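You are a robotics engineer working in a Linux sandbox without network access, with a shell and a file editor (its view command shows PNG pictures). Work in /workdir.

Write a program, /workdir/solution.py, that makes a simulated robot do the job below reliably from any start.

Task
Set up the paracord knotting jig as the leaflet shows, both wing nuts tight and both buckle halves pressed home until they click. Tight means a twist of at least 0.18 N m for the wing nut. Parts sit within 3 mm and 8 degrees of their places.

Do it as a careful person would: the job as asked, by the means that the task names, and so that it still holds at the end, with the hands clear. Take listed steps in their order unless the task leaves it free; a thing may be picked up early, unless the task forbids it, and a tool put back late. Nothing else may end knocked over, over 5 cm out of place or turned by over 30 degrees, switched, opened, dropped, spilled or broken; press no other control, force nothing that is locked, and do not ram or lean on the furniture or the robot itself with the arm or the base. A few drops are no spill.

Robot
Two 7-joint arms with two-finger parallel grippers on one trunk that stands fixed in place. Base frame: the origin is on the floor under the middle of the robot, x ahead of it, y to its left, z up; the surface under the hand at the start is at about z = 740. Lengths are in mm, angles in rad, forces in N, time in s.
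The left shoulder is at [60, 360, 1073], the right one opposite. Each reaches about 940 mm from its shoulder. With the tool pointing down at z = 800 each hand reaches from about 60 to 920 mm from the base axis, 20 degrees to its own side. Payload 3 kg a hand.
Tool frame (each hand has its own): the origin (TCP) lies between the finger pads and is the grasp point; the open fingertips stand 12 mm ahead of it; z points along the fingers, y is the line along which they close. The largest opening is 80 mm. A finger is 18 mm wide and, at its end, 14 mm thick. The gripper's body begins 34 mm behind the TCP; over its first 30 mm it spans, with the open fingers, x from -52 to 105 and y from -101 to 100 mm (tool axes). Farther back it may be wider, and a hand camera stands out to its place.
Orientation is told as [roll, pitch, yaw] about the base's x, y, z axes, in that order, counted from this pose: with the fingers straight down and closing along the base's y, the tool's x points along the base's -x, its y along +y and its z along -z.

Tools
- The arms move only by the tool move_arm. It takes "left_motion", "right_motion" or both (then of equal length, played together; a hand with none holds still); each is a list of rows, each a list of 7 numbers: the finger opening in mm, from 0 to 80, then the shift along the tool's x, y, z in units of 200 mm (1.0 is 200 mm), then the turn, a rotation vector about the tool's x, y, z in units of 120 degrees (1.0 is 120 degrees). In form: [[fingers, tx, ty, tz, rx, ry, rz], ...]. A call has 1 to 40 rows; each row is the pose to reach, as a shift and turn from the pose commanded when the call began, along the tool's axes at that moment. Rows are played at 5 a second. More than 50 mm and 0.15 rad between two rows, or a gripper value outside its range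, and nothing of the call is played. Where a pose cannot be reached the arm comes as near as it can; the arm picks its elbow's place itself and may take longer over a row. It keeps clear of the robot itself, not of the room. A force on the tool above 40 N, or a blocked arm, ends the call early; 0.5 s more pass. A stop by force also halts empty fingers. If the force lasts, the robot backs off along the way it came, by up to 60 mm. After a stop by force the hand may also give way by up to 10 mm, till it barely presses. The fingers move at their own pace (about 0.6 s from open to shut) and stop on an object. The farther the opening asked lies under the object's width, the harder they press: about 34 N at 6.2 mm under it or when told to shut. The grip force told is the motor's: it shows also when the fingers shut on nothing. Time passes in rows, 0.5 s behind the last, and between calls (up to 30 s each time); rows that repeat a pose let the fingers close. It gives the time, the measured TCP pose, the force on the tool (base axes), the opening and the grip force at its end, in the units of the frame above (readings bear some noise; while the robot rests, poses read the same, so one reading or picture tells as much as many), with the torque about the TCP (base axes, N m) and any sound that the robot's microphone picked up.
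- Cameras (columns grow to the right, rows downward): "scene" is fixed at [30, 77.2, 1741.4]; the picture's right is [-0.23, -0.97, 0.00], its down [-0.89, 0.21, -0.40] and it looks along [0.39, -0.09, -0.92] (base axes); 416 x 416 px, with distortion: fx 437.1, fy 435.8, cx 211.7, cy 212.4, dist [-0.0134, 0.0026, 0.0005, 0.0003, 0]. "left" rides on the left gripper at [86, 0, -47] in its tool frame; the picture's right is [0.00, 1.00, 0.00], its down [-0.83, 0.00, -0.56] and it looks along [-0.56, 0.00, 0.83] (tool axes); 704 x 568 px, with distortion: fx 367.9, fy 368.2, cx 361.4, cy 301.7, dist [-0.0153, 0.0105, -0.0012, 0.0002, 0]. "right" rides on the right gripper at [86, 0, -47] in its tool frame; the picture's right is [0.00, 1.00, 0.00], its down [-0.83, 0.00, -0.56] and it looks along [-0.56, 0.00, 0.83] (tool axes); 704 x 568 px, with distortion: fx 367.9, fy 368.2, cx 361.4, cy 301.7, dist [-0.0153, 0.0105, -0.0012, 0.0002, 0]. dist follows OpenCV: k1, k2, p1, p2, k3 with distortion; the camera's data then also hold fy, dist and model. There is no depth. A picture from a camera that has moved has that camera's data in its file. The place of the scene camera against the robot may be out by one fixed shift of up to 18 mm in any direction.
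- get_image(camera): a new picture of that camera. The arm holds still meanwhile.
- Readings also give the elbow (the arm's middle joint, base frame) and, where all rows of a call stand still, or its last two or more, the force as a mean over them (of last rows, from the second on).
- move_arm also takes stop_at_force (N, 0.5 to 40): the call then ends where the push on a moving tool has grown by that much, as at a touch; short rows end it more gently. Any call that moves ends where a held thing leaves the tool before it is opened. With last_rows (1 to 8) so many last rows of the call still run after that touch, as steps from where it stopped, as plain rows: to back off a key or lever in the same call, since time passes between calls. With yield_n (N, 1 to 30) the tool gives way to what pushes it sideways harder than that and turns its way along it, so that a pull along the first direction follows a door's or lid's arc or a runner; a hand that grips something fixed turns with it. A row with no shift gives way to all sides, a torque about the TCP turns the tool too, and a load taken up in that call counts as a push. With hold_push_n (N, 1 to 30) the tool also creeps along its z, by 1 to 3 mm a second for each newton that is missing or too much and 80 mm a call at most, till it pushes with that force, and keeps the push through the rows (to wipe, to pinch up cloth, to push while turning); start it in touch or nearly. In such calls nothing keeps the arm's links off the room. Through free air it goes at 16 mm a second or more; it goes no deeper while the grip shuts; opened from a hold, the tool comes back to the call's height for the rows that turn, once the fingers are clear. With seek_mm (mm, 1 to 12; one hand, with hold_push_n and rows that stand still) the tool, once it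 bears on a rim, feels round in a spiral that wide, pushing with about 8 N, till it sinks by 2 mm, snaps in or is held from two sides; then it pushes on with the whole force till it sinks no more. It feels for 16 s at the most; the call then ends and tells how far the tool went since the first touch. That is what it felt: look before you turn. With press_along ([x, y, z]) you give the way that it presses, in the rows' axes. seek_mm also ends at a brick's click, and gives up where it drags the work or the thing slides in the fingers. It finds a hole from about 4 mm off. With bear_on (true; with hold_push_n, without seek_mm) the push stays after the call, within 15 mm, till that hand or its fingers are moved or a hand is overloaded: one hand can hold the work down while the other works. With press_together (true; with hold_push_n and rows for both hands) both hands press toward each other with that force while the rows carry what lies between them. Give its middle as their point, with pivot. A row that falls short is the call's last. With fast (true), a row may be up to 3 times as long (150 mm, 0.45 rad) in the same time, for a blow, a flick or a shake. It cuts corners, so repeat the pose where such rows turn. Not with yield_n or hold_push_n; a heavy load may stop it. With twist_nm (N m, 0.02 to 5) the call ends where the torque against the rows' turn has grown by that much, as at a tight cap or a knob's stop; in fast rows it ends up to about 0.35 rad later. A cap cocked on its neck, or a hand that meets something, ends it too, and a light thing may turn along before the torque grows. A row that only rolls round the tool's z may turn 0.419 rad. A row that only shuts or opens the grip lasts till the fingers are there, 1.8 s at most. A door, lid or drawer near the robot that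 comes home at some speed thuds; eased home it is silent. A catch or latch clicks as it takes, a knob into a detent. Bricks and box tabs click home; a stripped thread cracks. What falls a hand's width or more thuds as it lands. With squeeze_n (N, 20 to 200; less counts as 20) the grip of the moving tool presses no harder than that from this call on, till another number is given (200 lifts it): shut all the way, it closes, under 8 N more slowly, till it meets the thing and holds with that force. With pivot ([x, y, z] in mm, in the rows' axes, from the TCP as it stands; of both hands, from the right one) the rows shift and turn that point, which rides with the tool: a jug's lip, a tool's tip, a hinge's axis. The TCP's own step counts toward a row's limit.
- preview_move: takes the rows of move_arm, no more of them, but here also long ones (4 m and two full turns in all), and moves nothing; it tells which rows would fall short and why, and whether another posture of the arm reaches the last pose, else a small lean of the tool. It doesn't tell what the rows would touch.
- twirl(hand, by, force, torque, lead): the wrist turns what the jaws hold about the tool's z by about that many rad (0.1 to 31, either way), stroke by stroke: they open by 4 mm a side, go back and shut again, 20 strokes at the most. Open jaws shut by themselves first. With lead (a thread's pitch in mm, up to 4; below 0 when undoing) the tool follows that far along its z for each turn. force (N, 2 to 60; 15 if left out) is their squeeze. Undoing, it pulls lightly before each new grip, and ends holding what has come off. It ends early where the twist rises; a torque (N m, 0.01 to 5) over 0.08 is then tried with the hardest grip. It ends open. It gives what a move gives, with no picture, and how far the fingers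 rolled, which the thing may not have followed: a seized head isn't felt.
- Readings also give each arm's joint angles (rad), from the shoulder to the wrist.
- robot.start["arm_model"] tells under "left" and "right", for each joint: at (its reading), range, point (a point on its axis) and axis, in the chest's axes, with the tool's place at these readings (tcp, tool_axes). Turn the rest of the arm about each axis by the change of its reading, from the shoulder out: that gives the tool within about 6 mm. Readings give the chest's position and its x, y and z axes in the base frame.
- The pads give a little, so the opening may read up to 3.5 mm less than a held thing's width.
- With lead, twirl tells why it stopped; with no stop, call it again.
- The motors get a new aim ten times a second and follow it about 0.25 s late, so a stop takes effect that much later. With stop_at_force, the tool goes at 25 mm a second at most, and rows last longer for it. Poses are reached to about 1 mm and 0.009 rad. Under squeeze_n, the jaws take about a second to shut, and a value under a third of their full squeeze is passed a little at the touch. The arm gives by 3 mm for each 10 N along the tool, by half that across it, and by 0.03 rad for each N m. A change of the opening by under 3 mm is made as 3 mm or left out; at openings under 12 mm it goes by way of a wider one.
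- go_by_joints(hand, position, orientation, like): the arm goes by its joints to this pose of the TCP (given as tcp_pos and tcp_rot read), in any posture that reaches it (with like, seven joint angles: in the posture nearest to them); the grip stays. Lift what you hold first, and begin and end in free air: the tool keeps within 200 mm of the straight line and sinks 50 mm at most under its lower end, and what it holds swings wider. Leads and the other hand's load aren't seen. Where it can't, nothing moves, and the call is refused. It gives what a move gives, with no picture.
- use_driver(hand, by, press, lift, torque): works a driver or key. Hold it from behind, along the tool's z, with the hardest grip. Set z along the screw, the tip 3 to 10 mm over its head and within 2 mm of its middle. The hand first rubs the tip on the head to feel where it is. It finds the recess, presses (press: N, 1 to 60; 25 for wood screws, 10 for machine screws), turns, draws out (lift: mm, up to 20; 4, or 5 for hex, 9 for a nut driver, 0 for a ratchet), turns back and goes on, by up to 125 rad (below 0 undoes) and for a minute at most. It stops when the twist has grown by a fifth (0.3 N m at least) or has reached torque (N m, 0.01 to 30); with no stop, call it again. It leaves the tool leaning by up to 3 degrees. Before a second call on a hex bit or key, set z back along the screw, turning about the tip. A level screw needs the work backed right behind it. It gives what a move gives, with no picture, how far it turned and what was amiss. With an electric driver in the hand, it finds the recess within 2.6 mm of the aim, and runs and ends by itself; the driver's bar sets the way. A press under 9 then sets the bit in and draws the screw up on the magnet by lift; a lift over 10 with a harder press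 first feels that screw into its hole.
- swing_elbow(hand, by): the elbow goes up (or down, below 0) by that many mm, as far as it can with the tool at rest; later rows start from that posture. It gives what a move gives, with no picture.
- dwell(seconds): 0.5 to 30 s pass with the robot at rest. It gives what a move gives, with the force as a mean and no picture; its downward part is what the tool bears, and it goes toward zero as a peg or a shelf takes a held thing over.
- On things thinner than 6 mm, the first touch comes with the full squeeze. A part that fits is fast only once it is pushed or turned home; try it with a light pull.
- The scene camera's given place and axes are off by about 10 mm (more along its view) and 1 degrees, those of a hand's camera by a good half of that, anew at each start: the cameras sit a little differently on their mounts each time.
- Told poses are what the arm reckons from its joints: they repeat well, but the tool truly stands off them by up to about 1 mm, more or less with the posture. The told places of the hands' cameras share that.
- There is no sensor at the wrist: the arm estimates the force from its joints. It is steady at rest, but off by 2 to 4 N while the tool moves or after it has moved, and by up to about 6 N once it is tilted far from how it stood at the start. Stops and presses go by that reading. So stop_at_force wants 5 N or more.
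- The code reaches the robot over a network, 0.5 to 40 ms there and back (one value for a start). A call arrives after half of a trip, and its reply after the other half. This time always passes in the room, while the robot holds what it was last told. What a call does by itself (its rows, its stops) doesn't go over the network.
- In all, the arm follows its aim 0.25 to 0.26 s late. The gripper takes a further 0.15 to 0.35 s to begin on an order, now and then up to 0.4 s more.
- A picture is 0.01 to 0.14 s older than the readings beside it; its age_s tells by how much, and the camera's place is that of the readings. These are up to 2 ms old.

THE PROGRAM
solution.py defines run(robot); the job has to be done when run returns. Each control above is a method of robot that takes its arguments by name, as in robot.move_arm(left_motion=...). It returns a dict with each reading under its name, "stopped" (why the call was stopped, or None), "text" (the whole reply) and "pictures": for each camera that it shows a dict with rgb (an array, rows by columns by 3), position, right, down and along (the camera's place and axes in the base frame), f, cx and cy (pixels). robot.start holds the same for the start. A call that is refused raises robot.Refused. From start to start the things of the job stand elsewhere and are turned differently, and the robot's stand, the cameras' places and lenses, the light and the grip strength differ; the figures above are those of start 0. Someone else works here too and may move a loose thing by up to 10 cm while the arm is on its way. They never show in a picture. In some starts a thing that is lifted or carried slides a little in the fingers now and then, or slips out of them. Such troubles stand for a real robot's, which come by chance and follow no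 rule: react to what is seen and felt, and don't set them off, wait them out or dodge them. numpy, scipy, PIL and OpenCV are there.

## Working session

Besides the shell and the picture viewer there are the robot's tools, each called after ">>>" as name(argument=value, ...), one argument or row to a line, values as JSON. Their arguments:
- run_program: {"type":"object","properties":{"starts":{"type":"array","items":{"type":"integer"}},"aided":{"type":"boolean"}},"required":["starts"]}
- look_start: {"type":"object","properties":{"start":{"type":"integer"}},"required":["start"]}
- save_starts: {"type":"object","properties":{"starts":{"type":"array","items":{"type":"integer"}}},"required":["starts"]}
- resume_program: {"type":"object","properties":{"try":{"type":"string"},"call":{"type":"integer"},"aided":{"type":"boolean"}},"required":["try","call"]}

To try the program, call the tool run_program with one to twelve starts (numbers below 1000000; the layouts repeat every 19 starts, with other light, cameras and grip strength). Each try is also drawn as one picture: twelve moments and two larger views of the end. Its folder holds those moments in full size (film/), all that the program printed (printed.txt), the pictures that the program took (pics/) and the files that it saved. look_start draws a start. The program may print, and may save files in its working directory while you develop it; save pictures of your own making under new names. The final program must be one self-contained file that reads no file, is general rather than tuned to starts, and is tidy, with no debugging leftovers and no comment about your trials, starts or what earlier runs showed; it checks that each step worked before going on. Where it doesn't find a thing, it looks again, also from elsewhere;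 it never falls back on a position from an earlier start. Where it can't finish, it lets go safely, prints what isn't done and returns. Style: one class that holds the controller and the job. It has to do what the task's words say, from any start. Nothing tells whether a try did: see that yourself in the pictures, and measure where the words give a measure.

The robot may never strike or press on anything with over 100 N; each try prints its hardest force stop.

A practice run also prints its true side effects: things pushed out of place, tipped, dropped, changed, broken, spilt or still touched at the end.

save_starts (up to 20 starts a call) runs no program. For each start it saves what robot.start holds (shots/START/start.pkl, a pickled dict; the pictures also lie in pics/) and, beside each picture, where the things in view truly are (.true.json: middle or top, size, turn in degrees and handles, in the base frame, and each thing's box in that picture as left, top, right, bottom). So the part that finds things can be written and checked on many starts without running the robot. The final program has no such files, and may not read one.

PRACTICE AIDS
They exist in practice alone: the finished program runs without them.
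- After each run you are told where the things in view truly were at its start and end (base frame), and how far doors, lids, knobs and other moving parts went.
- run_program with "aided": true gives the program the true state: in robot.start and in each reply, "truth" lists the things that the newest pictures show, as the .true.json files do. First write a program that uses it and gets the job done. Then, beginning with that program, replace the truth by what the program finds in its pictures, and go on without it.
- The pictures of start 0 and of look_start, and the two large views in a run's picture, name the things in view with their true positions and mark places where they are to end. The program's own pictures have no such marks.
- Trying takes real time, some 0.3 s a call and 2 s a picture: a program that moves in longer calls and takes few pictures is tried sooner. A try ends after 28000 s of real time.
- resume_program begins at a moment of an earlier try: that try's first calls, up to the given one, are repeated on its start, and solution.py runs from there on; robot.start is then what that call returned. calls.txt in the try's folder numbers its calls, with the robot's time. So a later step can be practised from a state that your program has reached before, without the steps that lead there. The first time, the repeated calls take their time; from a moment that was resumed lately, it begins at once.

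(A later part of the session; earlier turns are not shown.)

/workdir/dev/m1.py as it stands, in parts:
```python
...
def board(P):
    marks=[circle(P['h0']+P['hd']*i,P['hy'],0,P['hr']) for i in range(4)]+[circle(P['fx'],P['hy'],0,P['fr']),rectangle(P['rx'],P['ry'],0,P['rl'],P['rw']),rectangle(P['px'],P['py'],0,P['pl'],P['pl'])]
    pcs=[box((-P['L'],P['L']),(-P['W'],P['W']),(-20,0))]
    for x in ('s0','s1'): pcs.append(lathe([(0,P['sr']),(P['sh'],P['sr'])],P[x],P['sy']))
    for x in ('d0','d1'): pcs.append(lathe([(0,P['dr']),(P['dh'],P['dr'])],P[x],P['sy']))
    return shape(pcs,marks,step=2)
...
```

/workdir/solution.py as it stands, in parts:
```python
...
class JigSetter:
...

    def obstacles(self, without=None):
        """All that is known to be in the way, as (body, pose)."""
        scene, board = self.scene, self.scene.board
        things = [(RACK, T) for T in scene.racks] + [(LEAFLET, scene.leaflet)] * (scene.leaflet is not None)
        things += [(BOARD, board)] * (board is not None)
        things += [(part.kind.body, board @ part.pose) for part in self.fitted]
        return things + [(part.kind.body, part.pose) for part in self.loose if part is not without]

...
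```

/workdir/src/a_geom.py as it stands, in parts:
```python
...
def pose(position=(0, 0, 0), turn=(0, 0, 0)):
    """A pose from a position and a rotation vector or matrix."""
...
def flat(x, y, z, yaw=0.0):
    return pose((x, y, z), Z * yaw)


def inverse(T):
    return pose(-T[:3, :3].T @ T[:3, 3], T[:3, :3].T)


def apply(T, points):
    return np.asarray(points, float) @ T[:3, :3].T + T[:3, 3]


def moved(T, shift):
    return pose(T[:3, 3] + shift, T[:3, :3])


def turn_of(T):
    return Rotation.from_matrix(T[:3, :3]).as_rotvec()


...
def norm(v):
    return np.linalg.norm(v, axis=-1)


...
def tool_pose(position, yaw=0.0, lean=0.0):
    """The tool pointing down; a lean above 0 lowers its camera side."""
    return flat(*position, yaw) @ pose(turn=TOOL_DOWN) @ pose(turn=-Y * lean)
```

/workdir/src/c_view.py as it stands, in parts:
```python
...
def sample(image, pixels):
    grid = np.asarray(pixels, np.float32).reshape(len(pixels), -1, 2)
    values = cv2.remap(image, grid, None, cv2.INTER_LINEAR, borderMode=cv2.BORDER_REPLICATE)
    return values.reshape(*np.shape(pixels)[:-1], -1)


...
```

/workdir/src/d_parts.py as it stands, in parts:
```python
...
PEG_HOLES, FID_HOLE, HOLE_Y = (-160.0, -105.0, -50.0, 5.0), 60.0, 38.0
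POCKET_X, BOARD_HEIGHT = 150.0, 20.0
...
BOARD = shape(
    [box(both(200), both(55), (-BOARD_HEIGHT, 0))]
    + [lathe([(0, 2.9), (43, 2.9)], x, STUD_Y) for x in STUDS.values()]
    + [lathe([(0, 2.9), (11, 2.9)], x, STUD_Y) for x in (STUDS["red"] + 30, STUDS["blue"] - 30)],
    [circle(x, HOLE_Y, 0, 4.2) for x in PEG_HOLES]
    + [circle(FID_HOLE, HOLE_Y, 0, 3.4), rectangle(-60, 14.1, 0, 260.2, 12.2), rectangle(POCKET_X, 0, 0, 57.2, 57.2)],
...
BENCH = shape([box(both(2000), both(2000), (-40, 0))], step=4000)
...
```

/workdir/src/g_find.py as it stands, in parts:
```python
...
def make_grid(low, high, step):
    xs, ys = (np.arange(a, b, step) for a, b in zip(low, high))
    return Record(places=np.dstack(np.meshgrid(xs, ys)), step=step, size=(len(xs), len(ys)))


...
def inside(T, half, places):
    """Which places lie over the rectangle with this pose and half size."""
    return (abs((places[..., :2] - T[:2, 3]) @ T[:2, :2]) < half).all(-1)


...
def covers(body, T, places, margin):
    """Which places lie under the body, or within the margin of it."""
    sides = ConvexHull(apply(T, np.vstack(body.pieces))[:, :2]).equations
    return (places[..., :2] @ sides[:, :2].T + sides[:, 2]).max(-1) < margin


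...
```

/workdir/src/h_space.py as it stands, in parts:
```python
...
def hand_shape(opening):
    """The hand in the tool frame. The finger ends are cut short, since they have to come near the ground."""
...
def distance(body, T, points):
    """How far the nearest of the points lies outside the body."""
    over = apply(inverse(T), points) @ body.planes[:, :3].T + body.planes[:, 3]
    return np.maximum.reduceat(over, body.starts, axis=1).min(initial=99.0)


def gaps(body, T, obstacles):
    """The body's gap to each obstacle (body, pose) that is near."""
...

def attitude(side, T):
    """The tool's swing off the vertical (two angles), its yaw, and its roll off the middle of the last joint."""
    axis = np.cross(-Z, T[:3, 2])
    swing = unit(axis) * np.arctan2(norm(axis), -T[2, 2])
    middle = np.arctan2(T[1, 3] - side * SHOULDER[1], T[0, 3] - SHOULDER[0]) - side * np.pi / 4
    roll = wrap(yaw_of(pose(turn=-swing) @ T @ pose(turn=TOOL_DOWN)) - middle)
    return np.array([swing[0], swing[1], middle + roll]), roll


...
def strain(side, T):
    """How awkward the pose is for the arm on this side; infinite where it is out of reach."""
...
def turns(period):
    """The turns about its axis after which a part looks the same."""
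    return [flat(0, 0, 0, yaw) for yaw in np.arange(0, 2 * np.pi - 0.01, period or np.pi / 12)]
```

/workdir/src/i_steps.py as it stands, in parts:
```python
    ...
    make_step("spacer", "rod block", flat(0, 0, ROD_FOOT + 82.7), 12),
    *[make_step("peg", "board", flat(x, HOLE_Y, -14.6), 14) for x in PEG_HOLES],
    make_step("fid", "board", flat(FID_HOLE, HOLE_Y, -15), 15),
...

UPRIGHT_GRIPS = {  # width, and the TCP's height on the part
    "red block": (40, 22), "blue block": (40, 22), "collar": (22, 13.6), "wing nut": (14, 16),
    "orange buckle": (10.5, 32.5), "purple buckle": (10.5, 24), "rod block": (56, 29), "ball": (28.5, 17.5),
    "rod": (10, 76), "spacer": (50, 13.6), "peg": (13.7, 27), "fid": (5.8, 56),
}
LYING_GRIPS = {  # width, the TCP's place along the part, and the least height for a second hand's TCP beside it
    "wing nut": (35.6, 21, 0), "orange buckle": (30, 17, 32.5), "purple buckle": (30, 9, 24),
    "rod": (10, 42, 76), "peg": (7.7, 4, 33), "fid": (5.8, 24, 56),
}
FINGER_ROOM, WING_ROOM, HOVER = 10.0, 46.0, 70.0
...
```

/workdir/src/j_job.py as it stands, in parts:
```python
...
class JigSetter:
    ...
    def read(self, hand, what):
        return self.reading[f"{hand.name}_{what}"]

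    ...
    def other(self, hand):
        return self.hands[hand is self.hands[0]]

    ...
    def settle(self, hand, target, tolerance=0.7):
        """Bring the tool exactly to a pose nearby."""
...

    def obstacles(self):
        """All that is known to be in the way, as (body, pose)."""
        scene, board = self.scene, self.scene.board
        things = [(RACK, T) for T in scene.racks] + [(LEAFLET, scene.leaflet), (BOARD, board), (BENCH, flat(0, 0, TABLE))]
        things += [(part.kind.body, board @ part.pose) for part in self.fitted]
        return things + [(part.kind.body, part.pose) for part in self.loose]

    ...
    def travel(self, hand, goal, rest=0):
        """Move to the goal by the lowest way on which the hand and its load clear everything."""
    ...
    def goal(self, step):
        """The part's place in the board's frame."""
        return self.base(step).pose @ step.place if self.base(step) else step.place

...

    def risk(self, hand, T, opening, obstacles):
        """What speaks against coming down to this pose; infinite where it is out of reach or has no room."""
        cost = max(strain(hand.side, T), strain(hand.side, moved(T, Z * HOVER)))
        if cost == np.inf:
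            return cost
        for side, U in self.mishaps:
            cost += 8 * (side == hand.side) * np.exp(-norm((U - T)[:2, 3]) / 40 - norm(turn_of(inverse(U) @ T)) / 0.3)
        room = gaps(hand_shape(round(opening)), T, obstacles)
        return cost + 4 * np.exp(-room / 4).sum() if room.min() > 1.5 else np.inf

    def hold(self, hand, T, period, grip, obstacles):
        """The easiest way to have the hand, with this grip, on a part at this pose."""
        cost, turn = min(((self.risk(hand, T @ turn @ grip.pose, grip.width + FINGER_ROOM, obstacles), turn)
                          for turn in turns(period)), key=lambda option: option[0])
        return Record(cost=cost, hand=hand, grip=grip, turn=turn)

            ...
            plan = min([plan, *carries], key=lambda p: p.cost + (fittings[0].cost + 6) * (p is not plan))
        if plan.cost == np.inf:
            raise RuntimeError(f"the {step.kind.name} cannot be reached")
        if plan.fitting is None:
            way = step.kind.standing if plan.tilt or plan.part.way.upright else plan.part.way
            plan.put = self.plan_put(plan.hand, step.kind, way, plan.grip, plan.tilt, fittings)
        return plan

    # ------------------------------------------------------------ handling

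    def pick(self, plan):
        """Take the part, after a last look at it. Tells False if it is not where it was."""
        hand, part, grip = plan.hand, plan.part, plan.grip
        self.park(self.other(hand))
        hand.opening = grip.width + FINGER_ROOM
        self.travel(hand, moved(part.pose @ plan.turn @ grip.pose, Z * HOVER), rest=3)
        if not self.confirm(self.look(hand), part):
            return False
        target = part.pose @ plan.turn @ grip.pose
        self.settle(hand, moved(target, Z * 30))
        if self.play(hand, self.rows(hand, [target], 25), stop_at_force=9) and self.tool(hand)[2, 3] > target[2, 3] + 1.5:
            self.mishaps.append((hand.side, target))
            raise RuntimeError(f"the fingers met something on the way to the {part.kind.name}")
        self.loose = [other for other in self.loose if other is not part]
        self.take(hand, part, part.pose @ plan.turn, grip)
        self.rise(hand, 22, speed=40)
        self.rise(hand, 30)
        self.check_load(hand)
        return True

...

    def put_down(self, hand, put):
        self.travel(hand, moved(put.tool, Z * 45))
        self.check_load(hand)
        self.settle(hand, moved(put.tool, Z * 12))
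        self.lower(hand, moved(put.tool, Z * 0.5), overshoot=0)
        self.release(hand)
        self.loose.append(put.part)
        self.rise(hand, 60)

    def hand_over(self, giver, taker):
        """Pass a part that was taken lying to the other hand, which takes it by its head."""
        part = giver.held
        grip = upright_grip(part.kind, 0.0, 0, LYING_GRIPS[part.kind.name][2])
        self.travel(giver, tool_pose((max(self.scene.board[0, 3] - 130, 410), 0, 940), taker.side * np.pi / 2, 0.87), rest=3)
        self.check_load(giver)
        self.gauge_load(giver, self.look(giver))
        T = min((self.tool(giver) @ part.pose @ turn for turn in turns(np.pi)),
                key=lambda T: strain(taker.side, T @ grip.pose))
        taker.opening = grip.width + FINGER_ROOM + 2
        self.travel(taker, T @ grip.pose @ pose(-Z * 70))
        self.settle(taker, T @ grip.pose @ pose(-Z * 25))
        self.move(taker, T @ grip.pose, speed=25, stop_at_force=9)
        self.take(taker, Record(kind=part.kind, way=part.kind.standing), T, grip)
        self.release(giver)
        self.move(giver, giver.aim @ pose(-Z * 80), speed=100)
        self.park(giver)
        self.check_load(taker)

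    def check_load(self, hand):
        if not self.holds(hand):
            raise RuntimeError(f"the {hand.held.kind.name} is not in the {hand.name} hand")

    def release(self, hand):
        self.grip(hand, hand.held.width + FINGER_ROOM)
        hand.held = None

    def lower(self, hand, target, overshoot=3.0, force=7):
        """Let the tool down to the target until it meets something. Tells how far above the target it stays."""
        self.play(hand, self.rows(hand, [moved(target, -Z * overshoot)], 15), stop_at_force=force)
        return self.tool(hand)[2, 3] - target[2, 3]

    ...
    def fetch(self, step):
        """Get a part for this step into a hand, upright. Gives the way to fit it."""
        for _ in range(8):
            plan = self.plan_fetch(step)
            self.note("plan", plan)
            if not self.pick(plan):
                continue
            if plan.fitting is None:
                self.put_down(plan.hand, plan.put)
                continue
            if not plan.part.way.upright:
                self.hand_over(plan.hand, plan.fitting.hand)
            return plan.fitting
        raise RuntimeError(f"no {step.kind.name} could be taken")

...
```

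View /workdir/dev/v/a.png

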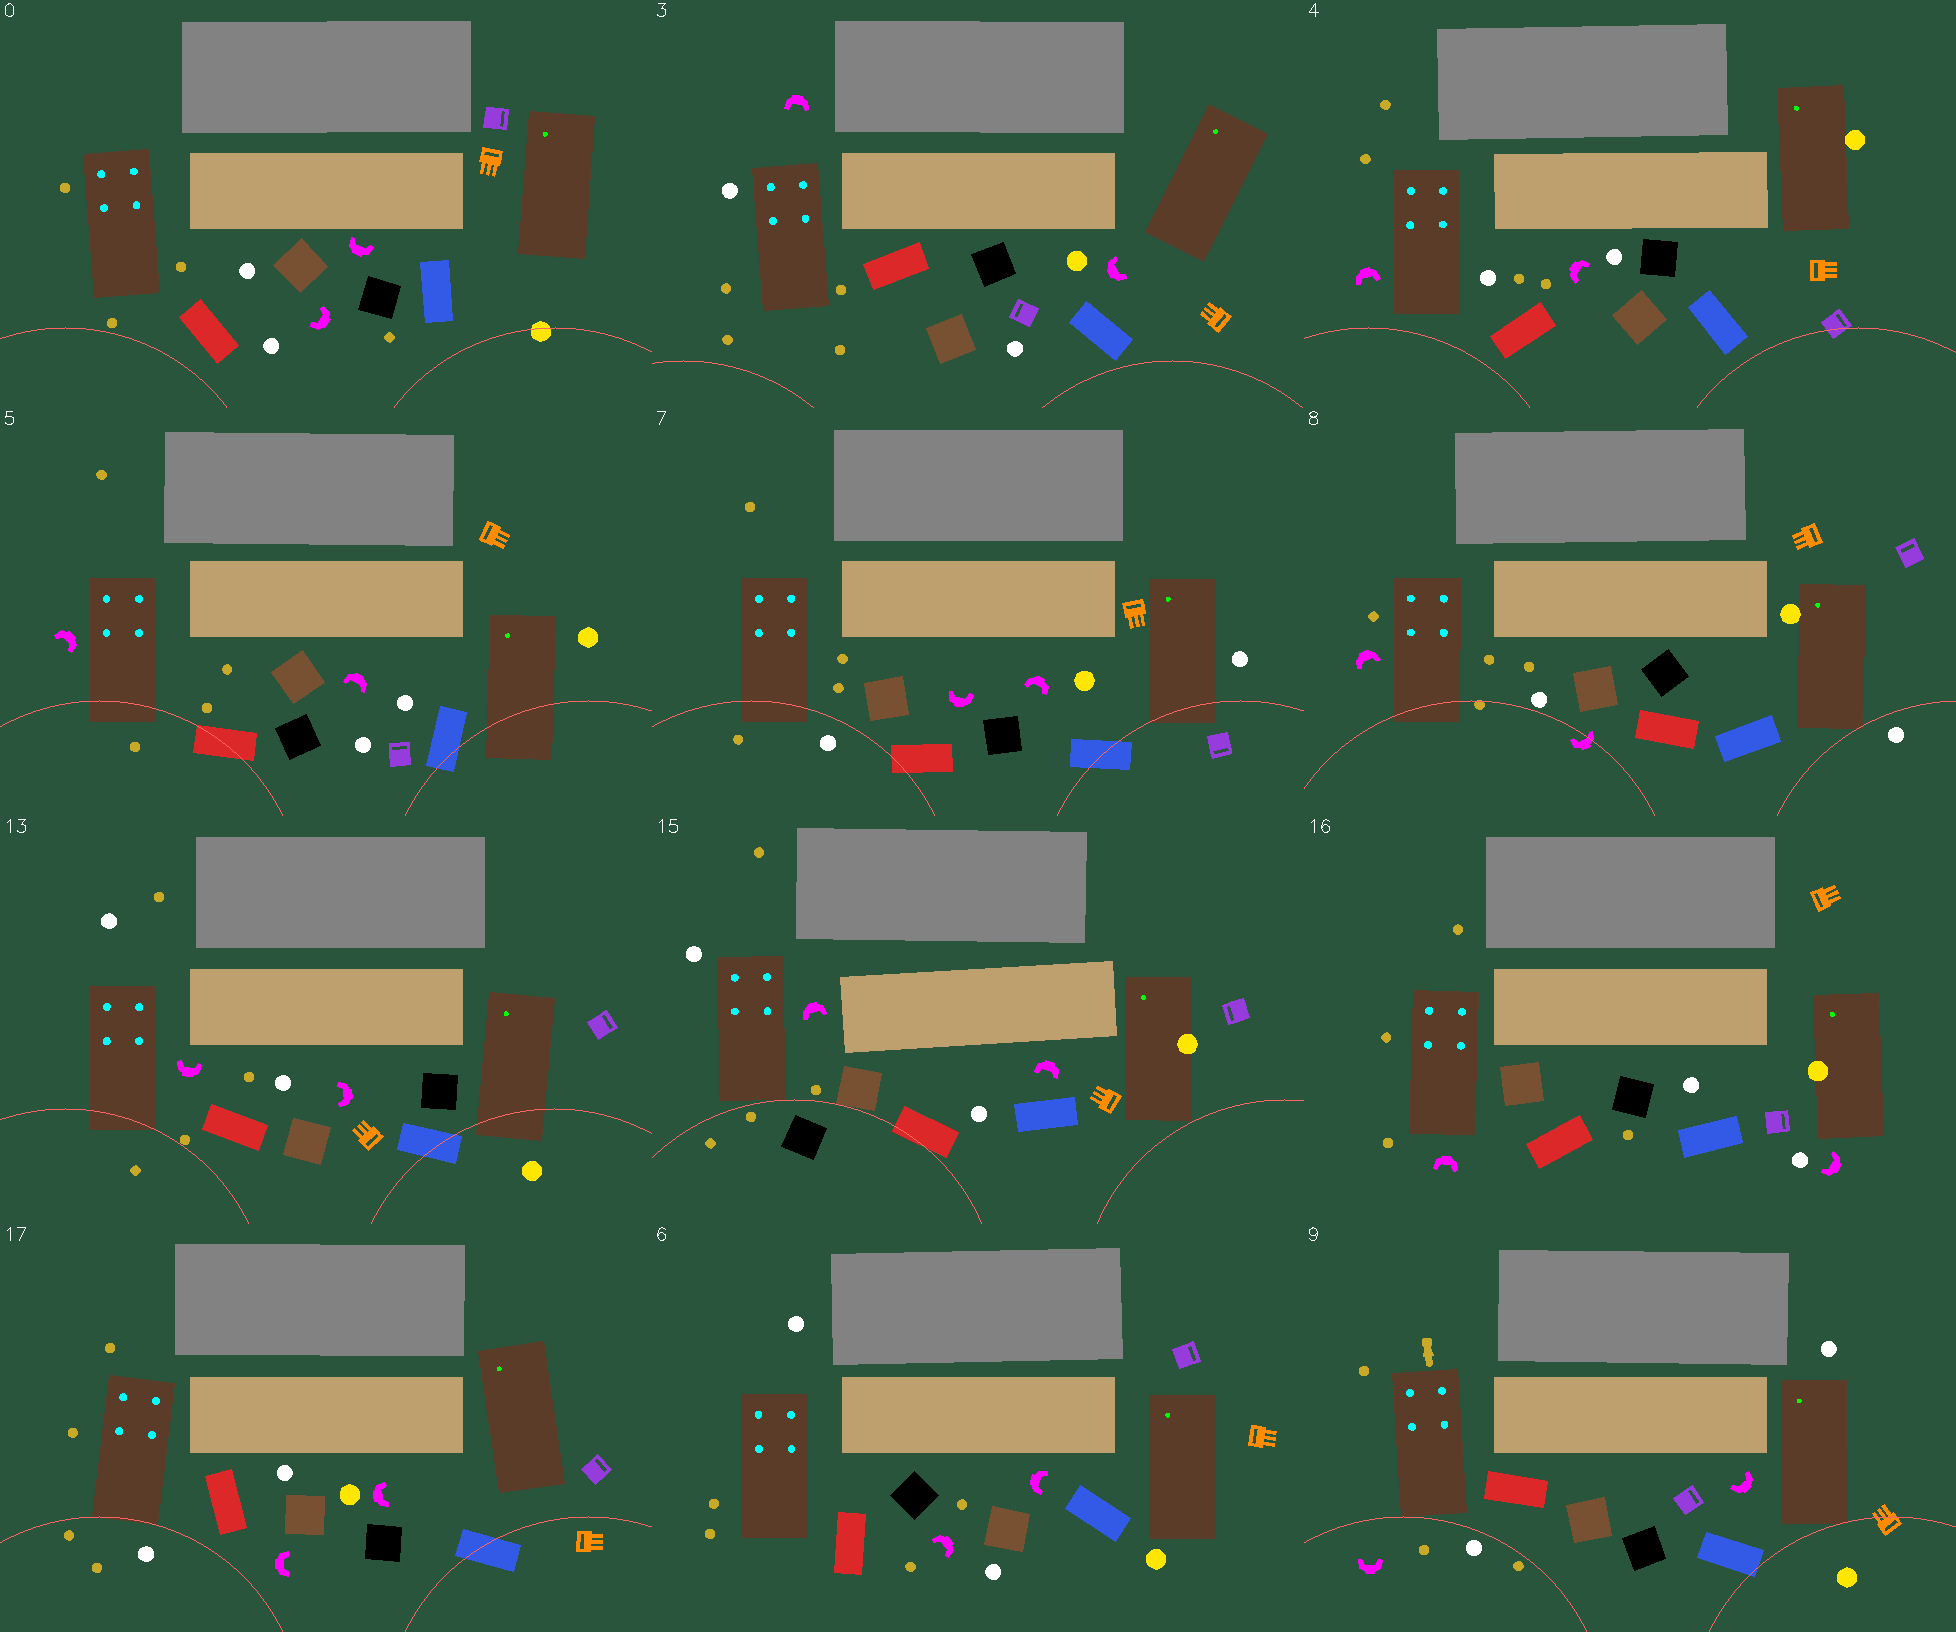

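```bash
cd /workdir && export OMP_NUM_THREADS=1 OPENBLAS_NUM_THREADS=1 && python - <<'E'
f='src/i_steps.py'
s=open(f).read(); a=s.index('UPRIGHT_GRIPS =')
s=s[:a].replace('for x in PEG_HOLES]','for x in PEG_HOLES[::-1]]')+'''UPRIGHT_GRIPS = {  # width, then the TCP's places (along the pads, height): those for fitting, and more for carrying
    "red block": (40, [(-24, 22)], [(x, z) for x in (-35, -12, 5, 20, 34) for z in (22, 30)]),
    "collar": (22, [(0, 13)], []),
    "wing nut": (14, [(0, 16)], []),
    "orange buckle": (10.5, [(0, 32.5)], []),
    "purple buckle": (10.5, [(0, 24)], []),
    "rod block": (56, [(0, 29), (0, 38)], [(18, 34), (-18, 34)]),
    "ball": (28.5, [(0, 17.5), (0, 22)], []),
    "rod": (10, [(0, 76), (0, 84)], []),
    "spacer": (50, [(0, 13)], [(16, 13), (-16, 13)]),
    "peg": (13.7, [(0, 27), (0, 36)], []),
    "fid": (5.8, [(0, 56), (0, 64)], []),
}
UPRIGHT_GRIPS["blue block"] = UPRIGHT_GRIPS["red block"]
CROSSWISE_GRIPS = {  # on lying parts: width, and the TCP's place along the part; the first is the one to stand it up from
    "wing nut": [(35.6, 21), (35.6, 14), (35.6, 24)],
    "orange buckle": [(30, 17), (30, 25), (30, 34)],
    "purple buckle": [(30, 9), (30, 2), (30, 17), (30, 29)],
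    "rod": [(10, 42), (10, 20), (10, 66)],
    "peg": [(7.7, 4), (13.7, 24), (13.7, 36)],
    "fid": [(5.8, 24), (5.8, 40), (5.8, 56)],
}
LENGTHWISE_GRIPS = {  # width, and the TCP's places across the part
    "wing nut": (12.6, [0]), "orange buckle": (37.5, [0, 8, -8]), "purple buckle": (32.8, [0, 10, -10]), "peg": (40.7, [0]),
}
LEANS = (0.0, 0.18, -0.18, 0.35, -0.35, 0.52, -0.52, -0.7)
FINGER_ROOMS, WING_ROOM, HOVER = (10.0, 20.0, 5.0), 32.0, 70.0


def lowest_grip(lean):
    """The TCP's height when the finger ends are just clear of the ground."""
    return 1.2 + 12.4 * np.cos(lean) + 9 * abs(np.sin(lean))


def upright_grip(kind, place, lean, flip, least=0.0):
    """The tool's pose on a standing part: on an end block across its width, on the others across their thickness."""
    yaw = 0.0 if kind.period > np.pi else np.pi / 2
    tool = flat(0, 0, max(place[1], least + lowest_grip(lean)), yaw) @ tool_pose((place[0], 0, 0), np.pi * flip, lean)
    return Record(pose=tool, width=UPRIGHT_GRIPS[kind.name][0], place=place, lean=lean, flip=flip)


def lying_grip(kind, width, along, lean, quarter=0, aside=0.0):
    """The tool's pose on a lying part, with the camera toward the part's foot or so many quarter turns from it."""
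    tool = tool_pose((along - kind.lying.size[0] / 2, aside, lowest_grip(lean)), quarter * np.pi / 2, lean)
    return Record(pose=inverse(kind.lying.pose) @ tool, width=width, lean=lean)


def fitting_grips(kind, places, least=0.0):
    flips = range(1 + (kind.period > np.pi))
    return [upright_grip(kind, place, lean, flip, least) for lean in LEANS for place in places for flip in flips]


def carrying_grips(kind, way):
    """All grips on a part that rests this way."""
    if way.upright:
        return fitting_grips(kind, UPRIGHT_GRIPS[kind.name][1] + UPRIGHT_GRIPS[kind.name][2], way.seat)
    length, asides = LENGTHWISE_GRIPS.get(kind.name, (0, []))
    return [lying_grip(kind, *grip, lean, q) for grip in CROSSWISE_GRIPS[kind.name] for lean in LEANS for q in (0, 2)] \\
        + [lying_grip(kind, length, length / 2, lean, q, aside) for aside in asides for lean in LEANS for q in (1, 3)]


def giving_grips(kind):
    """The grips on a lying part that leave its head to the other hand."""
    leans = (0.3, 0.42, 0.2) if "buckle" in kind.name else (0.0, 0.18)
    return [lying_grip(kind, *CROSSWISE_GRIPS[kind.name][0], lean) for lean in leans]


def tipping_grips(kind):
    """The grips on a lying nut, each with the tilt that is left when the hand has leant over as far as it can."""
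    return [(lying_grip(kind, *CROSSWISE_GRIPS[kind.name][0], lean, 2 * (lean > 0)),
             np.pi / 2 - abs(lean) - (0.88 if lean > 0 else 0.62)) for lean in (0.35, 0.47, 0.58, -0.62, -0.78)]
'''
open(f,'w').write(s)

f='src/j_job.py'
s=open(f).read()
a=s.index('    def risk('); b=s.index('    # ------------------------------------------------------------ handling')
s=s[:a]+'''    def hold(self, hand, grip, poses, obstacles, rooms=FINGER_ROOMS, limit=np.inf):
        """The easiest way to come down on a part with this grip, at one of these poses of the part.

        Its cost is infinite where none is in reach and leaves room for the hand."""
        best, options = Record(cost=limit, hand=hand, grip=grip), []
        for T in poses:
            tool = T @ grip.pose
            cost = max(strain(hand.side, tool), strain(hand.side, moved(tool, Z * HOVER))) + 3 * abs(grip.lean)
            for side, U in self.mishaps:
                likeness_ = np.exp(-norm((U - tool)[:2, 3]) / 40 - norm(turn_of(inverse(U) @ tool)) / 0.3)
                cost += 8 * likeness_ * (side == hand.side)
            options.append((cost, T, tool))
        for cost, T, tool in sorted(options, key=lambda option: option[0]):
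            for opening in np.minimum(grip.width + np.array(rooms), 80):
                room = gaps(hand_shape(round(opening)), tool, obstacles) if cost < best.cost else np.zeros(1)
                total = cost + 4 * np.exp(-room / 4).sum()
                if room.min() > 1.5 and total < best.cost:
                    best.cost, best.pose, best.opening = total, T, opening
        best.cost = best.cost if best.cost < limit else np.inf
        return best

    def screwing(self, hand, grip, T, obstacles):
        """The hand on a nut at this pose, turned to where a half turn of it can begin."""
        middle = attitude(hand.side, T @ grip.pose)[1]
        stroke = [self.hold(hand, grip, [T @ flat(0, 0, 0, angle - middle)], obstacles, [WING_ROOM])
                  for angle in np.linspace(np.pi / 2, -np.pi / 2, 9)]
        return Record(**{**vars(stroke[0]), "cost": max(option.cost for option in stroke)})

    def fittings(self, step):
        """The ways to hold the step's part at its place, cheapest first."""
        kind, T = step.kind, self.scene.board @ self.goal(step)
        grips, obstacles = fitting_grips(kind, UPRIGHT_GRIPS[kind.name][1]), nearby(self.obstacles(), T)
        if kind.name == "wing nut":
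            options = [self.screwing(hand, grips[0], T, obstacles) for hand in self.hands]
        else:
            options = [self.hold(hand, grip, T @ turns(kind.period), obstacles, [9.0])
                       for hand in self.hands for grip in grips]
        options = [option for option in options if option.cost < np.inf]
        for option in options:
            option.turn = inverse(T) @ option.pose
            option.cost += 3 * abs(option.grip.lean) + 1.5 * (option.grip.place != grips[0].place)
        return sorted(options, key=lambda option: option.cost)

    def cheapest(self, part, options, obstacles):
        """The best of these ways (cost so far, hand, grip, details) to take the part."""
        best, poses = Record(cost=np.inf), part.pose @ turns(part.way.period)
        obstacles = nearby(obstacles, part.pose) + [(part.kind.body, part.pose)]
        for cost, hand, grip, details in options:
            if cost < best.cost:
                plan = self.hold(hand, grip, poses, obstacles, limit=best.cost - cost)
                if plan.cost < np.inf:
                    best = Record(**{**vars(plan), "cost": cost + plan.cost, "fitting": None, "tilt": 0.0, **details})
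                    best.part, best.turn = part, inverse(part.pose) @ plan.pose
        return best

    def plan_pick(self, part, fittings, obstacles):
        """The cheapest way to take the part so that it can be fitted: as it stands, handed over, or stood up first."""
        kind, way = part.kind, part.way
        if way.upright:
            options = [(f.cost, f.hand, upright_grip(kind, f.grip.place, f.grip.lean, f.grip.flip, way.seat), {"fitting": f})
                       for f in fittings]
        elif kind.name == "wing nut":
            options = [(4 * tilt, hand, grip, {"tilt": tilt}) for hand in self.hands for grip, tilt in tipping_grips(kind)]
        else:
            clear = CROSSWISE_GRIPS[kind.name][0][1] + 27 * ("buckle" not in kind.name)
            options = [(f.cost + 0.5 * rank, self.other(f.hand), grip, {"fitting": f})
                       for f in fittings if f.grip.place[1] > clear and abs(f.grip.lean) < 0.4
                       for rank, grip in enumerate(giving_grips(kind))]
        return self.cheapest(part, options, obstacles)

    def plan_carry(self, part, obstacles):
        """The cheapest way to take the part just to put it down elsewhere."""
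        grips = carrying_grips(part.kind, part.way)
        return self.cheapest(part, [(0.0, hand, grip, {}) for grip in grips for hand in self.hands], obstacles)

    def free_places(self, kind, way, obstacles):
        """Poses for a part on open ground of the mat or between the end blocks, the roomiest and nearest first."""
        scene = self.scene
        grid = make_grid(scene.board[:2, 3] - 450, scene.board[:2, 3] + 450, 5)
        shelf = inside(scene.board @ pose((-51, -12, 0)), (50, 37), grid.places)
        free = inside(scene.mat, scene.mat_half - 10, grid.places)
        free &= ~inside(scene.leaflet @ pose((200, 0, 0)), (210, 220), grid.places)
        for body, T in obstacles:
            if body is not BENCH:
                free &= ~covers(body, T, grid.places, 0) | shelf & (body is BOARD)
        room = cv2.distanceTransform(free.astype(np.uint8), cv2.DIST_L2, 3) * grid.step
        places, options = grid.places[::4, ::4][free[::4, ::4]], []
        heights = scene.board[2, 3] - BOARD_HEIGHT * ~shelf[::4, ::4][free[::4, ::4]]
        for yaw in np.arange(12 if way.period else 1) * np.pi / 6:
            footprint = apply(flat(0, 0, 0, yaw) @ way.pose, kind.body.sparse[::3])[:, :2]
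            clear = sample(room, (places[:, None] + footprint - grid.places[0, 0]) / grid.step)[..., 0].min(1)
            options += [(norm(place - (430, 0)) / 200 + 3 * np.exp(-gap / 25), flat(*place, z, yaw) @ way.pose)
                        for place, z, gap in zip(places, heights, clear) if gap > 12]
        return [T for _, T in sorted(options, key=lambda option: option[0])]

    def plan_put(self, plan, fittings, obstacles):
        """Where to set the part down so that it can be taken again for fitting. A nut is let go of at a tilt."""
        kind, best = plan.part.kind, Record(cost=np.inf)
        way = kind.standing if plan.tilt or plan.part.way.upright else kind.lying
        let_go = pose(Z * 7 * np.sin(plan.tilt), Y * plan.tilt)
        for count, T in enumerate(self.free_places(kind, way, obstacles)[:3000]):
            spins = turns(2 * np.pi if way.period else 0)
            put = self.hold(plan.hand, plan.grip, T @ spins @ let_go, nearby(obstacles, T), [plan.opening - plan.grip.width],
                            best.cost - 2)
            if put.cost < np.inf:
                put.part = Record(kind=kind, way=way, pose=T)
                put.cost += self.plan_pick(put.part, fittings, obstacles).cost if fittings else 0
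                best = min(best, put, key=lambda option: option.cost)
            if best.cost < 8 + count / 40:
                break
        if best.cost == np.inf:
            raise RuntimeError(f"there is no place to put the {kind.name} down")
        return best

    def plan_fetch(self, step):
        """What to pick up next for this step, and where to put it down if it cannot be fitted from that grip."""
        fittings, parts = self.fittings(step), [part for part in self.loose if part.kind is step.kind]
        if not fittings or not parts:
            raise RuntimeError(f"the {step.kind.name} was not found" if fittings else "its place cannot be reached")
        plan = min((self.plan_pick(part, fittings, self.obstacles(part)) for part in parts), key=lambda p: p.cost)
        detour = fittings[0].cost + 6
        if plan.cost > detour + 2:
            carry = min((self.plan_carry(part, self.obstacles(part)) for part in parts), key=lambda p: p.cost)
            plan = carry if carry.cost + detour < plan.cost else plan
        if plan.cost == np.inf:
            raise RuntimeError(f"the {step.kind.name} cannot be reached")
        if plan.fitting is None:
            plan.put = self.plan_put(plan, fittings, self.obstacles(plan.part))
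        return plan

'''+s[b:]
s=s.replace('def obstacles(self):','def obstacles(self, without=None):').replace('return things + [(part.kind.body, part.pose) for part in self.loose]','return things + [(part.kind.body, part.pose) for part in self.loose if part is not without]')
s=s.replace('hand.opening = grip.width + FINGER_ROOM\n        self.travel(hand, moved(part.pose','hand.opening = plan.opening\n        self.travel(hand, moved(part.pose')
s=s.replace('''    def put_down(self, hand, put):
        self.travel(hand, moved(put.tool, Z * 45))
        self.check_load(hand)
        self.settle(hand, moved(put.tool, Z * 12))
        self.lower(hand, moved(put.tool, Z * 0.5), overshoot=0)
        self.release(hand)''','''    def put_down(self, put):
        hand = put.hand
        target = put.pose @ inverse(hand.held.pose)
        self.travel(hand, moved(target, Z * 45))
        self.check_load(hand)
        self.settle(hand, moved(target, Z * 12))
        self.lower(hand, moved(target, Z * 0.5), overshoot=0)
        self.release(hand, put.opening)''')
s=s.replace('self.put_down(plan.hand, plan.put)','self.put_down(plan.put)')
s=s.replace('''    def hand_over(self, giver, taker):
        """Pass a part that was taken lying to the other hand, which takes it by its head."""
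        part = giver.held
        grip = upright_grip(part.kind, 0.0, 0, LYING_GRIPS[part.kind.name][2])
''','''    def hand_over(self, taker, grip):
        """Pass a part that was taken lying to the other hand, which takes it by its head."""
        giver = self.other(taker)
        part = giver.held
''')
s=s.replace('taker.opening = grip.width + FINGER_ROOM + 2','taker.opening = grip.width + 12').replace('self.release(giver)','self.release(giver, part.width + 14)')
s=s.replace('self.hand_over(plan.hand, plan.fitting.hand)','self.hand_over(plan.fitting.hand, plan.fitting.grip)')
s=s.replace('''    def release(self, hand):
        self.grip(hand, hand.held.width + FINGER_ROOM)''','''    def release(self, hand, opening):
        self.grip(hand, opening)''').replace('''        self.release(hand)
        self.fitted''','''        self.release(hand, fitting.opening)
        self.fitted''')
open(f,'w').write(s)
f='src/h_space.py'
s=open(f).read()
s=s.replace('return [flat(0, 0, 0, yaw) for yaw in np.arange(0, 2 * np.pi - 0.01, period or np.pi / 12)]','return np.array([flat(0, 0, 0, yaw) for yaw in np.arange(0, 2 * np.pi - 0.01, period or np.pi / 12)])')
s=s.replace('''def attitude(''','''def nearby(obstacles, T):
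    """The obstacles that a hand at this place might touch."""
    return [(body, U) for body, U in obstacles if distance(body, U, T[None, :3, 3] + Z * [[0], [80]]) < 170]


def attitude(''').replace('.min(initial=99.0)','.min(initial=999.0)').replace('T[None, :3, 3] + Z * [[0], [80]]','T[:3, 3] + Z * [[0], [80]]')
open(f,'w').write(s)
E
sed -i "s/o+=f\"{p.hand.name\[0\]}/o+=f\"{p.hand.name[0]}{'n'*(p.opening-p.grip.width<6)}/" dev/p1.py; sed -i "s/'n'\*(p.opening-p.grip.width<6)/'n'*int(p.opening-p.grip.width<6)/" dev/p1.py
(python dev/p1.py 0 1 2 3 4 5 6 7 8 9 > /tmp/a.txt 2>&1 &  python dev/p1.py 10 11 12 13 14 15 16 17 18 > /tmp/b.txt 2>&1; wait); cat /tmp/a.txt /tmp/b.txt
```

```text
0 red:r blu:r col:l col:r win:l+35>l win:r+18>>l+58>r ora:rn+30 pur:FAIL the purple buckle cannot be reached rod:r+35 bal:r-18 rod:l rod:l rod:l rod:l spa:r peg:r peg:l peg:l-18 peg:l fid:r 28
1 red:l blu:l col:l col:l win:l+35>l win:l+18>>r+35>l ora:r>>r+30 pur:r>>l+30 rod:l bal:r rod:l rod:l rod:l rod:l spa:l peg:l peg:l peg:l-18 peg:l-35 fid:l 27
2 red:r blu:r>>r col:l col:r win:r+58>l win:r+35>r ora:r>>r+30 pur:r>>r+30 rod:r bal:r rod:l rod:l rod:l rod:l spa:r peg:l peg:l peg:l-18 peg:l fid:r 25
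3 red:l>>r blu:r col:r col:l win:r+35>l win:l+18>>r+35>r ora:r>>r+20 pur:r+30 rod:r bal:r rod:r rod:r rod:r rod:r+18 spa:r peg:r peg:l peg:l-18 peg:l fid:r 27
4 red:l>>r blu:r col:l col:r win:l>>r+35>l win:r>>l+35>r ora:r+30 pur:l+30 rod:r bal:r rod:l rod:l rod:l rod:l spa:r peg:l peg:l peg:l-18 peg:l fid:r 41
5 red:l>>r blu:r col:l col:r win:l+35>r win:l-18>>r+35>r ora:r+30 pur:r+30 rod:r+18 bal:r rod:l rod:l rod:l rod:l spa:r peg:l peg:l peg:l-18 peg:r fid:r 35
6 red:l-18 blu:l col:l col:l+18 win:l+35>l win:r+47>r ora:r+30 pur:r>>r+30 rod:r bal:r rod:l+18 rod:l+35 rod:l rod:l+18 spa:r peg:l peg:l peg:l-18 peg:l fid:r 29
7 red:r blu:l col:r col:r win:l+35>l win:l-62>l ora:r+18>>r+20 pur:r+30 rod:r bal:r rod:l rod:l rod:l rod:l spa:r peg:l peg:l peg:l-18 peg:l-35 fid:r 42
8 red:l-18 blu:l col:l col:l win:l+35>l win:l>>r+35>l ora:r>>r+30 pur:r+30 rod:l bal:r-35(13) rod:l rod:l rod:l rod:l spa:r+18 peg:l peg:l peg:l-18 peg:l-18 fid:r 38
9 red:l>>r blu:r>>r col:r col:r win:l-62>l win:r>>l+35>l ora:r-18>>r+30 pur:l+20 rod:l bal:l rod:l rod:l rod:l rod:l spa:r peg:l peg:r peg:l-35 peg:l(9) fid:r 28
10 red:l blu:r>>l col:l col:r win:r+35>l win:r+35(9)>r ora:r>>r+30 pur:r+30 rod:r bal:r rod:l rod:l rod:l rod:l spa:r peg:l peg:l peg:l-18 peg:l fid:r 24
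11 red:r blu:r col:l col:r win:r+58>l win:l-18>>r+35>r ora:r-35>>r+30 pur:r+30 rod:r bal:r rod:l rod:l rod:l rod:l spa:r peg:l peg:l peg:l-18 peg:l fid:r 28
12 red:l>>l blu:r>>r col:r col:l win:r+35>l win:l+35>r ora:r+30 pur:r+30 rod:r bal:r rod:r rod:r+18 rod:l rod:r+18 spa:r peg:r peg:l peg:l-18 peg:l fid:r 26
13 red:r blu:r>>r col:l col:r win:r>>r+35>l win:l-52>>r+35>r ora:r+30 pur:r+30 rod:r bal:l rod:l rod:l rod:l rod:l spa:r peg:l peg:l peg:r-18 peg:l fid:r 37
14 red:l>>ln blu:r col:r col:l win:l+35>r win:l>>r+35>r ora:l+30 pur:l+30 rod:l bal:l rod:l rod:l rod:l rod:l spa:l peg:l peg:l peg:l+18 peg:l+18 fid:r 30
15 red:l blu:l col:r col:l win:l+58>r win:ln-35(8)>>l+35>l ora:l+30 pur:r+30 rod:l bal:l rod:l rod:l rod:l rod:l spa:r+18>>l peg:l peg:l+18 peg:l-18 peg:l-18 fid:r 36
16 red:l>>l-18 blu:r col:l col:r win:l+58>l win:r>>l+35>r ora:FAIL the orange buckle cannot be reached pur:l+30 rod:r bal:r rod:l+18 rod:l+35 rod:l rod:l+18 spa:r peg:l peg:l peg:l-18 peg:l fid:r 23
17 red:r blu:l col:l col:r win:l>>l+35>l win:rn+35>>r+35>r ora:r-18>>r+30 pur:r+30 rod:r bal:r rod:l rod:l rod:l rod:l spa:r peg:l peg:l peg:l-18 peg:l-35 fid:r 33
18 red:r blu:r>>r col:l col:l win:l+58>r win:l+35>r ora:r>>r+30 pur:r>>r+30 rod:r bal:r rod:l rod:l rod:l rod:l spa:r peg:l-18 peg:l peg:l-35 peg:l fid:r 32
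```

```bash
cd /workdir && wc -l src/* && cat dev/build.py
```

```text
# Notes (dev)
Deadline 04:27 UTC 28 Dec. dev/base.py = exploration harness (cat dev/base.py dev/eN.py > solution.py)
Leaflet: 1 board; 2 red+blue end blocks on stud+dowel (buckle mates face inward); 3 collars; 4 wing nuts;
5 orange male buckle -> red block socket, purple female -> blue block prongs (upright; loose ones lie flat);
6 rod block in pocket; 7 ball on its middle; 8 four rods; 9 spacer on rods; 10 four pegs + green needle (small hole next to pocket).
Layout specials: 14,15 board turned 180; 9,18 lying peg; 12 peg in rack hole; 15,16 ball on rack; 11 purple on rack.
Board identical in all layouts (checked to 0.1mm). calibrate() in src/e_hand.py works on all 38 hands with 3 views (yaw 0, .8 + pitch .55; fingers OPEN); dev/cal19.pkl; loaded(i) gives calibrated views.
   64 src/a_geom.py
   66 src/b_shape.py
  160 src/c_view.py
  102 src/d_parts.py
   69 src/e_hand.py
   35 src/f_colour.py
  172 src/g_find.py
   90 src/h_space.py
   94 src/i_steps.py
  522 src/j_job.py
 1374 total
"""build.py <experiment file|final> [checkpoint.pkl] [key=value ...]"""
import sys,glob,base64,re
src=''.join(open(f).read() for f in sorted(glob.glob('/workdir/src/[a-z]_*.py')))
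if sys.argv[1]=='final':
    src=''.join(l for l in src.splitlines(True) if not l.strip().startswith('self.note(')).rstrip()+'\n'
else:
    cfg={}
    for a in sys.argv[2:]:
        if a.endswith('.pkl'): cfg['resume']=base64.b64encode(open(a,'rb').read()).decode()
        else: k,v=a.split('=',1); cfg[k]=eval(v)
    src+=f'\nCFG={cfg!r}\n'+open('/workdir/dev/harness.py').read()+open(sys.argv[1]).read()
compile(src,'solution.py','exec'); open('/workdir/solution.py','w').write(src); print(len(src.splitlines()),'lines')
```

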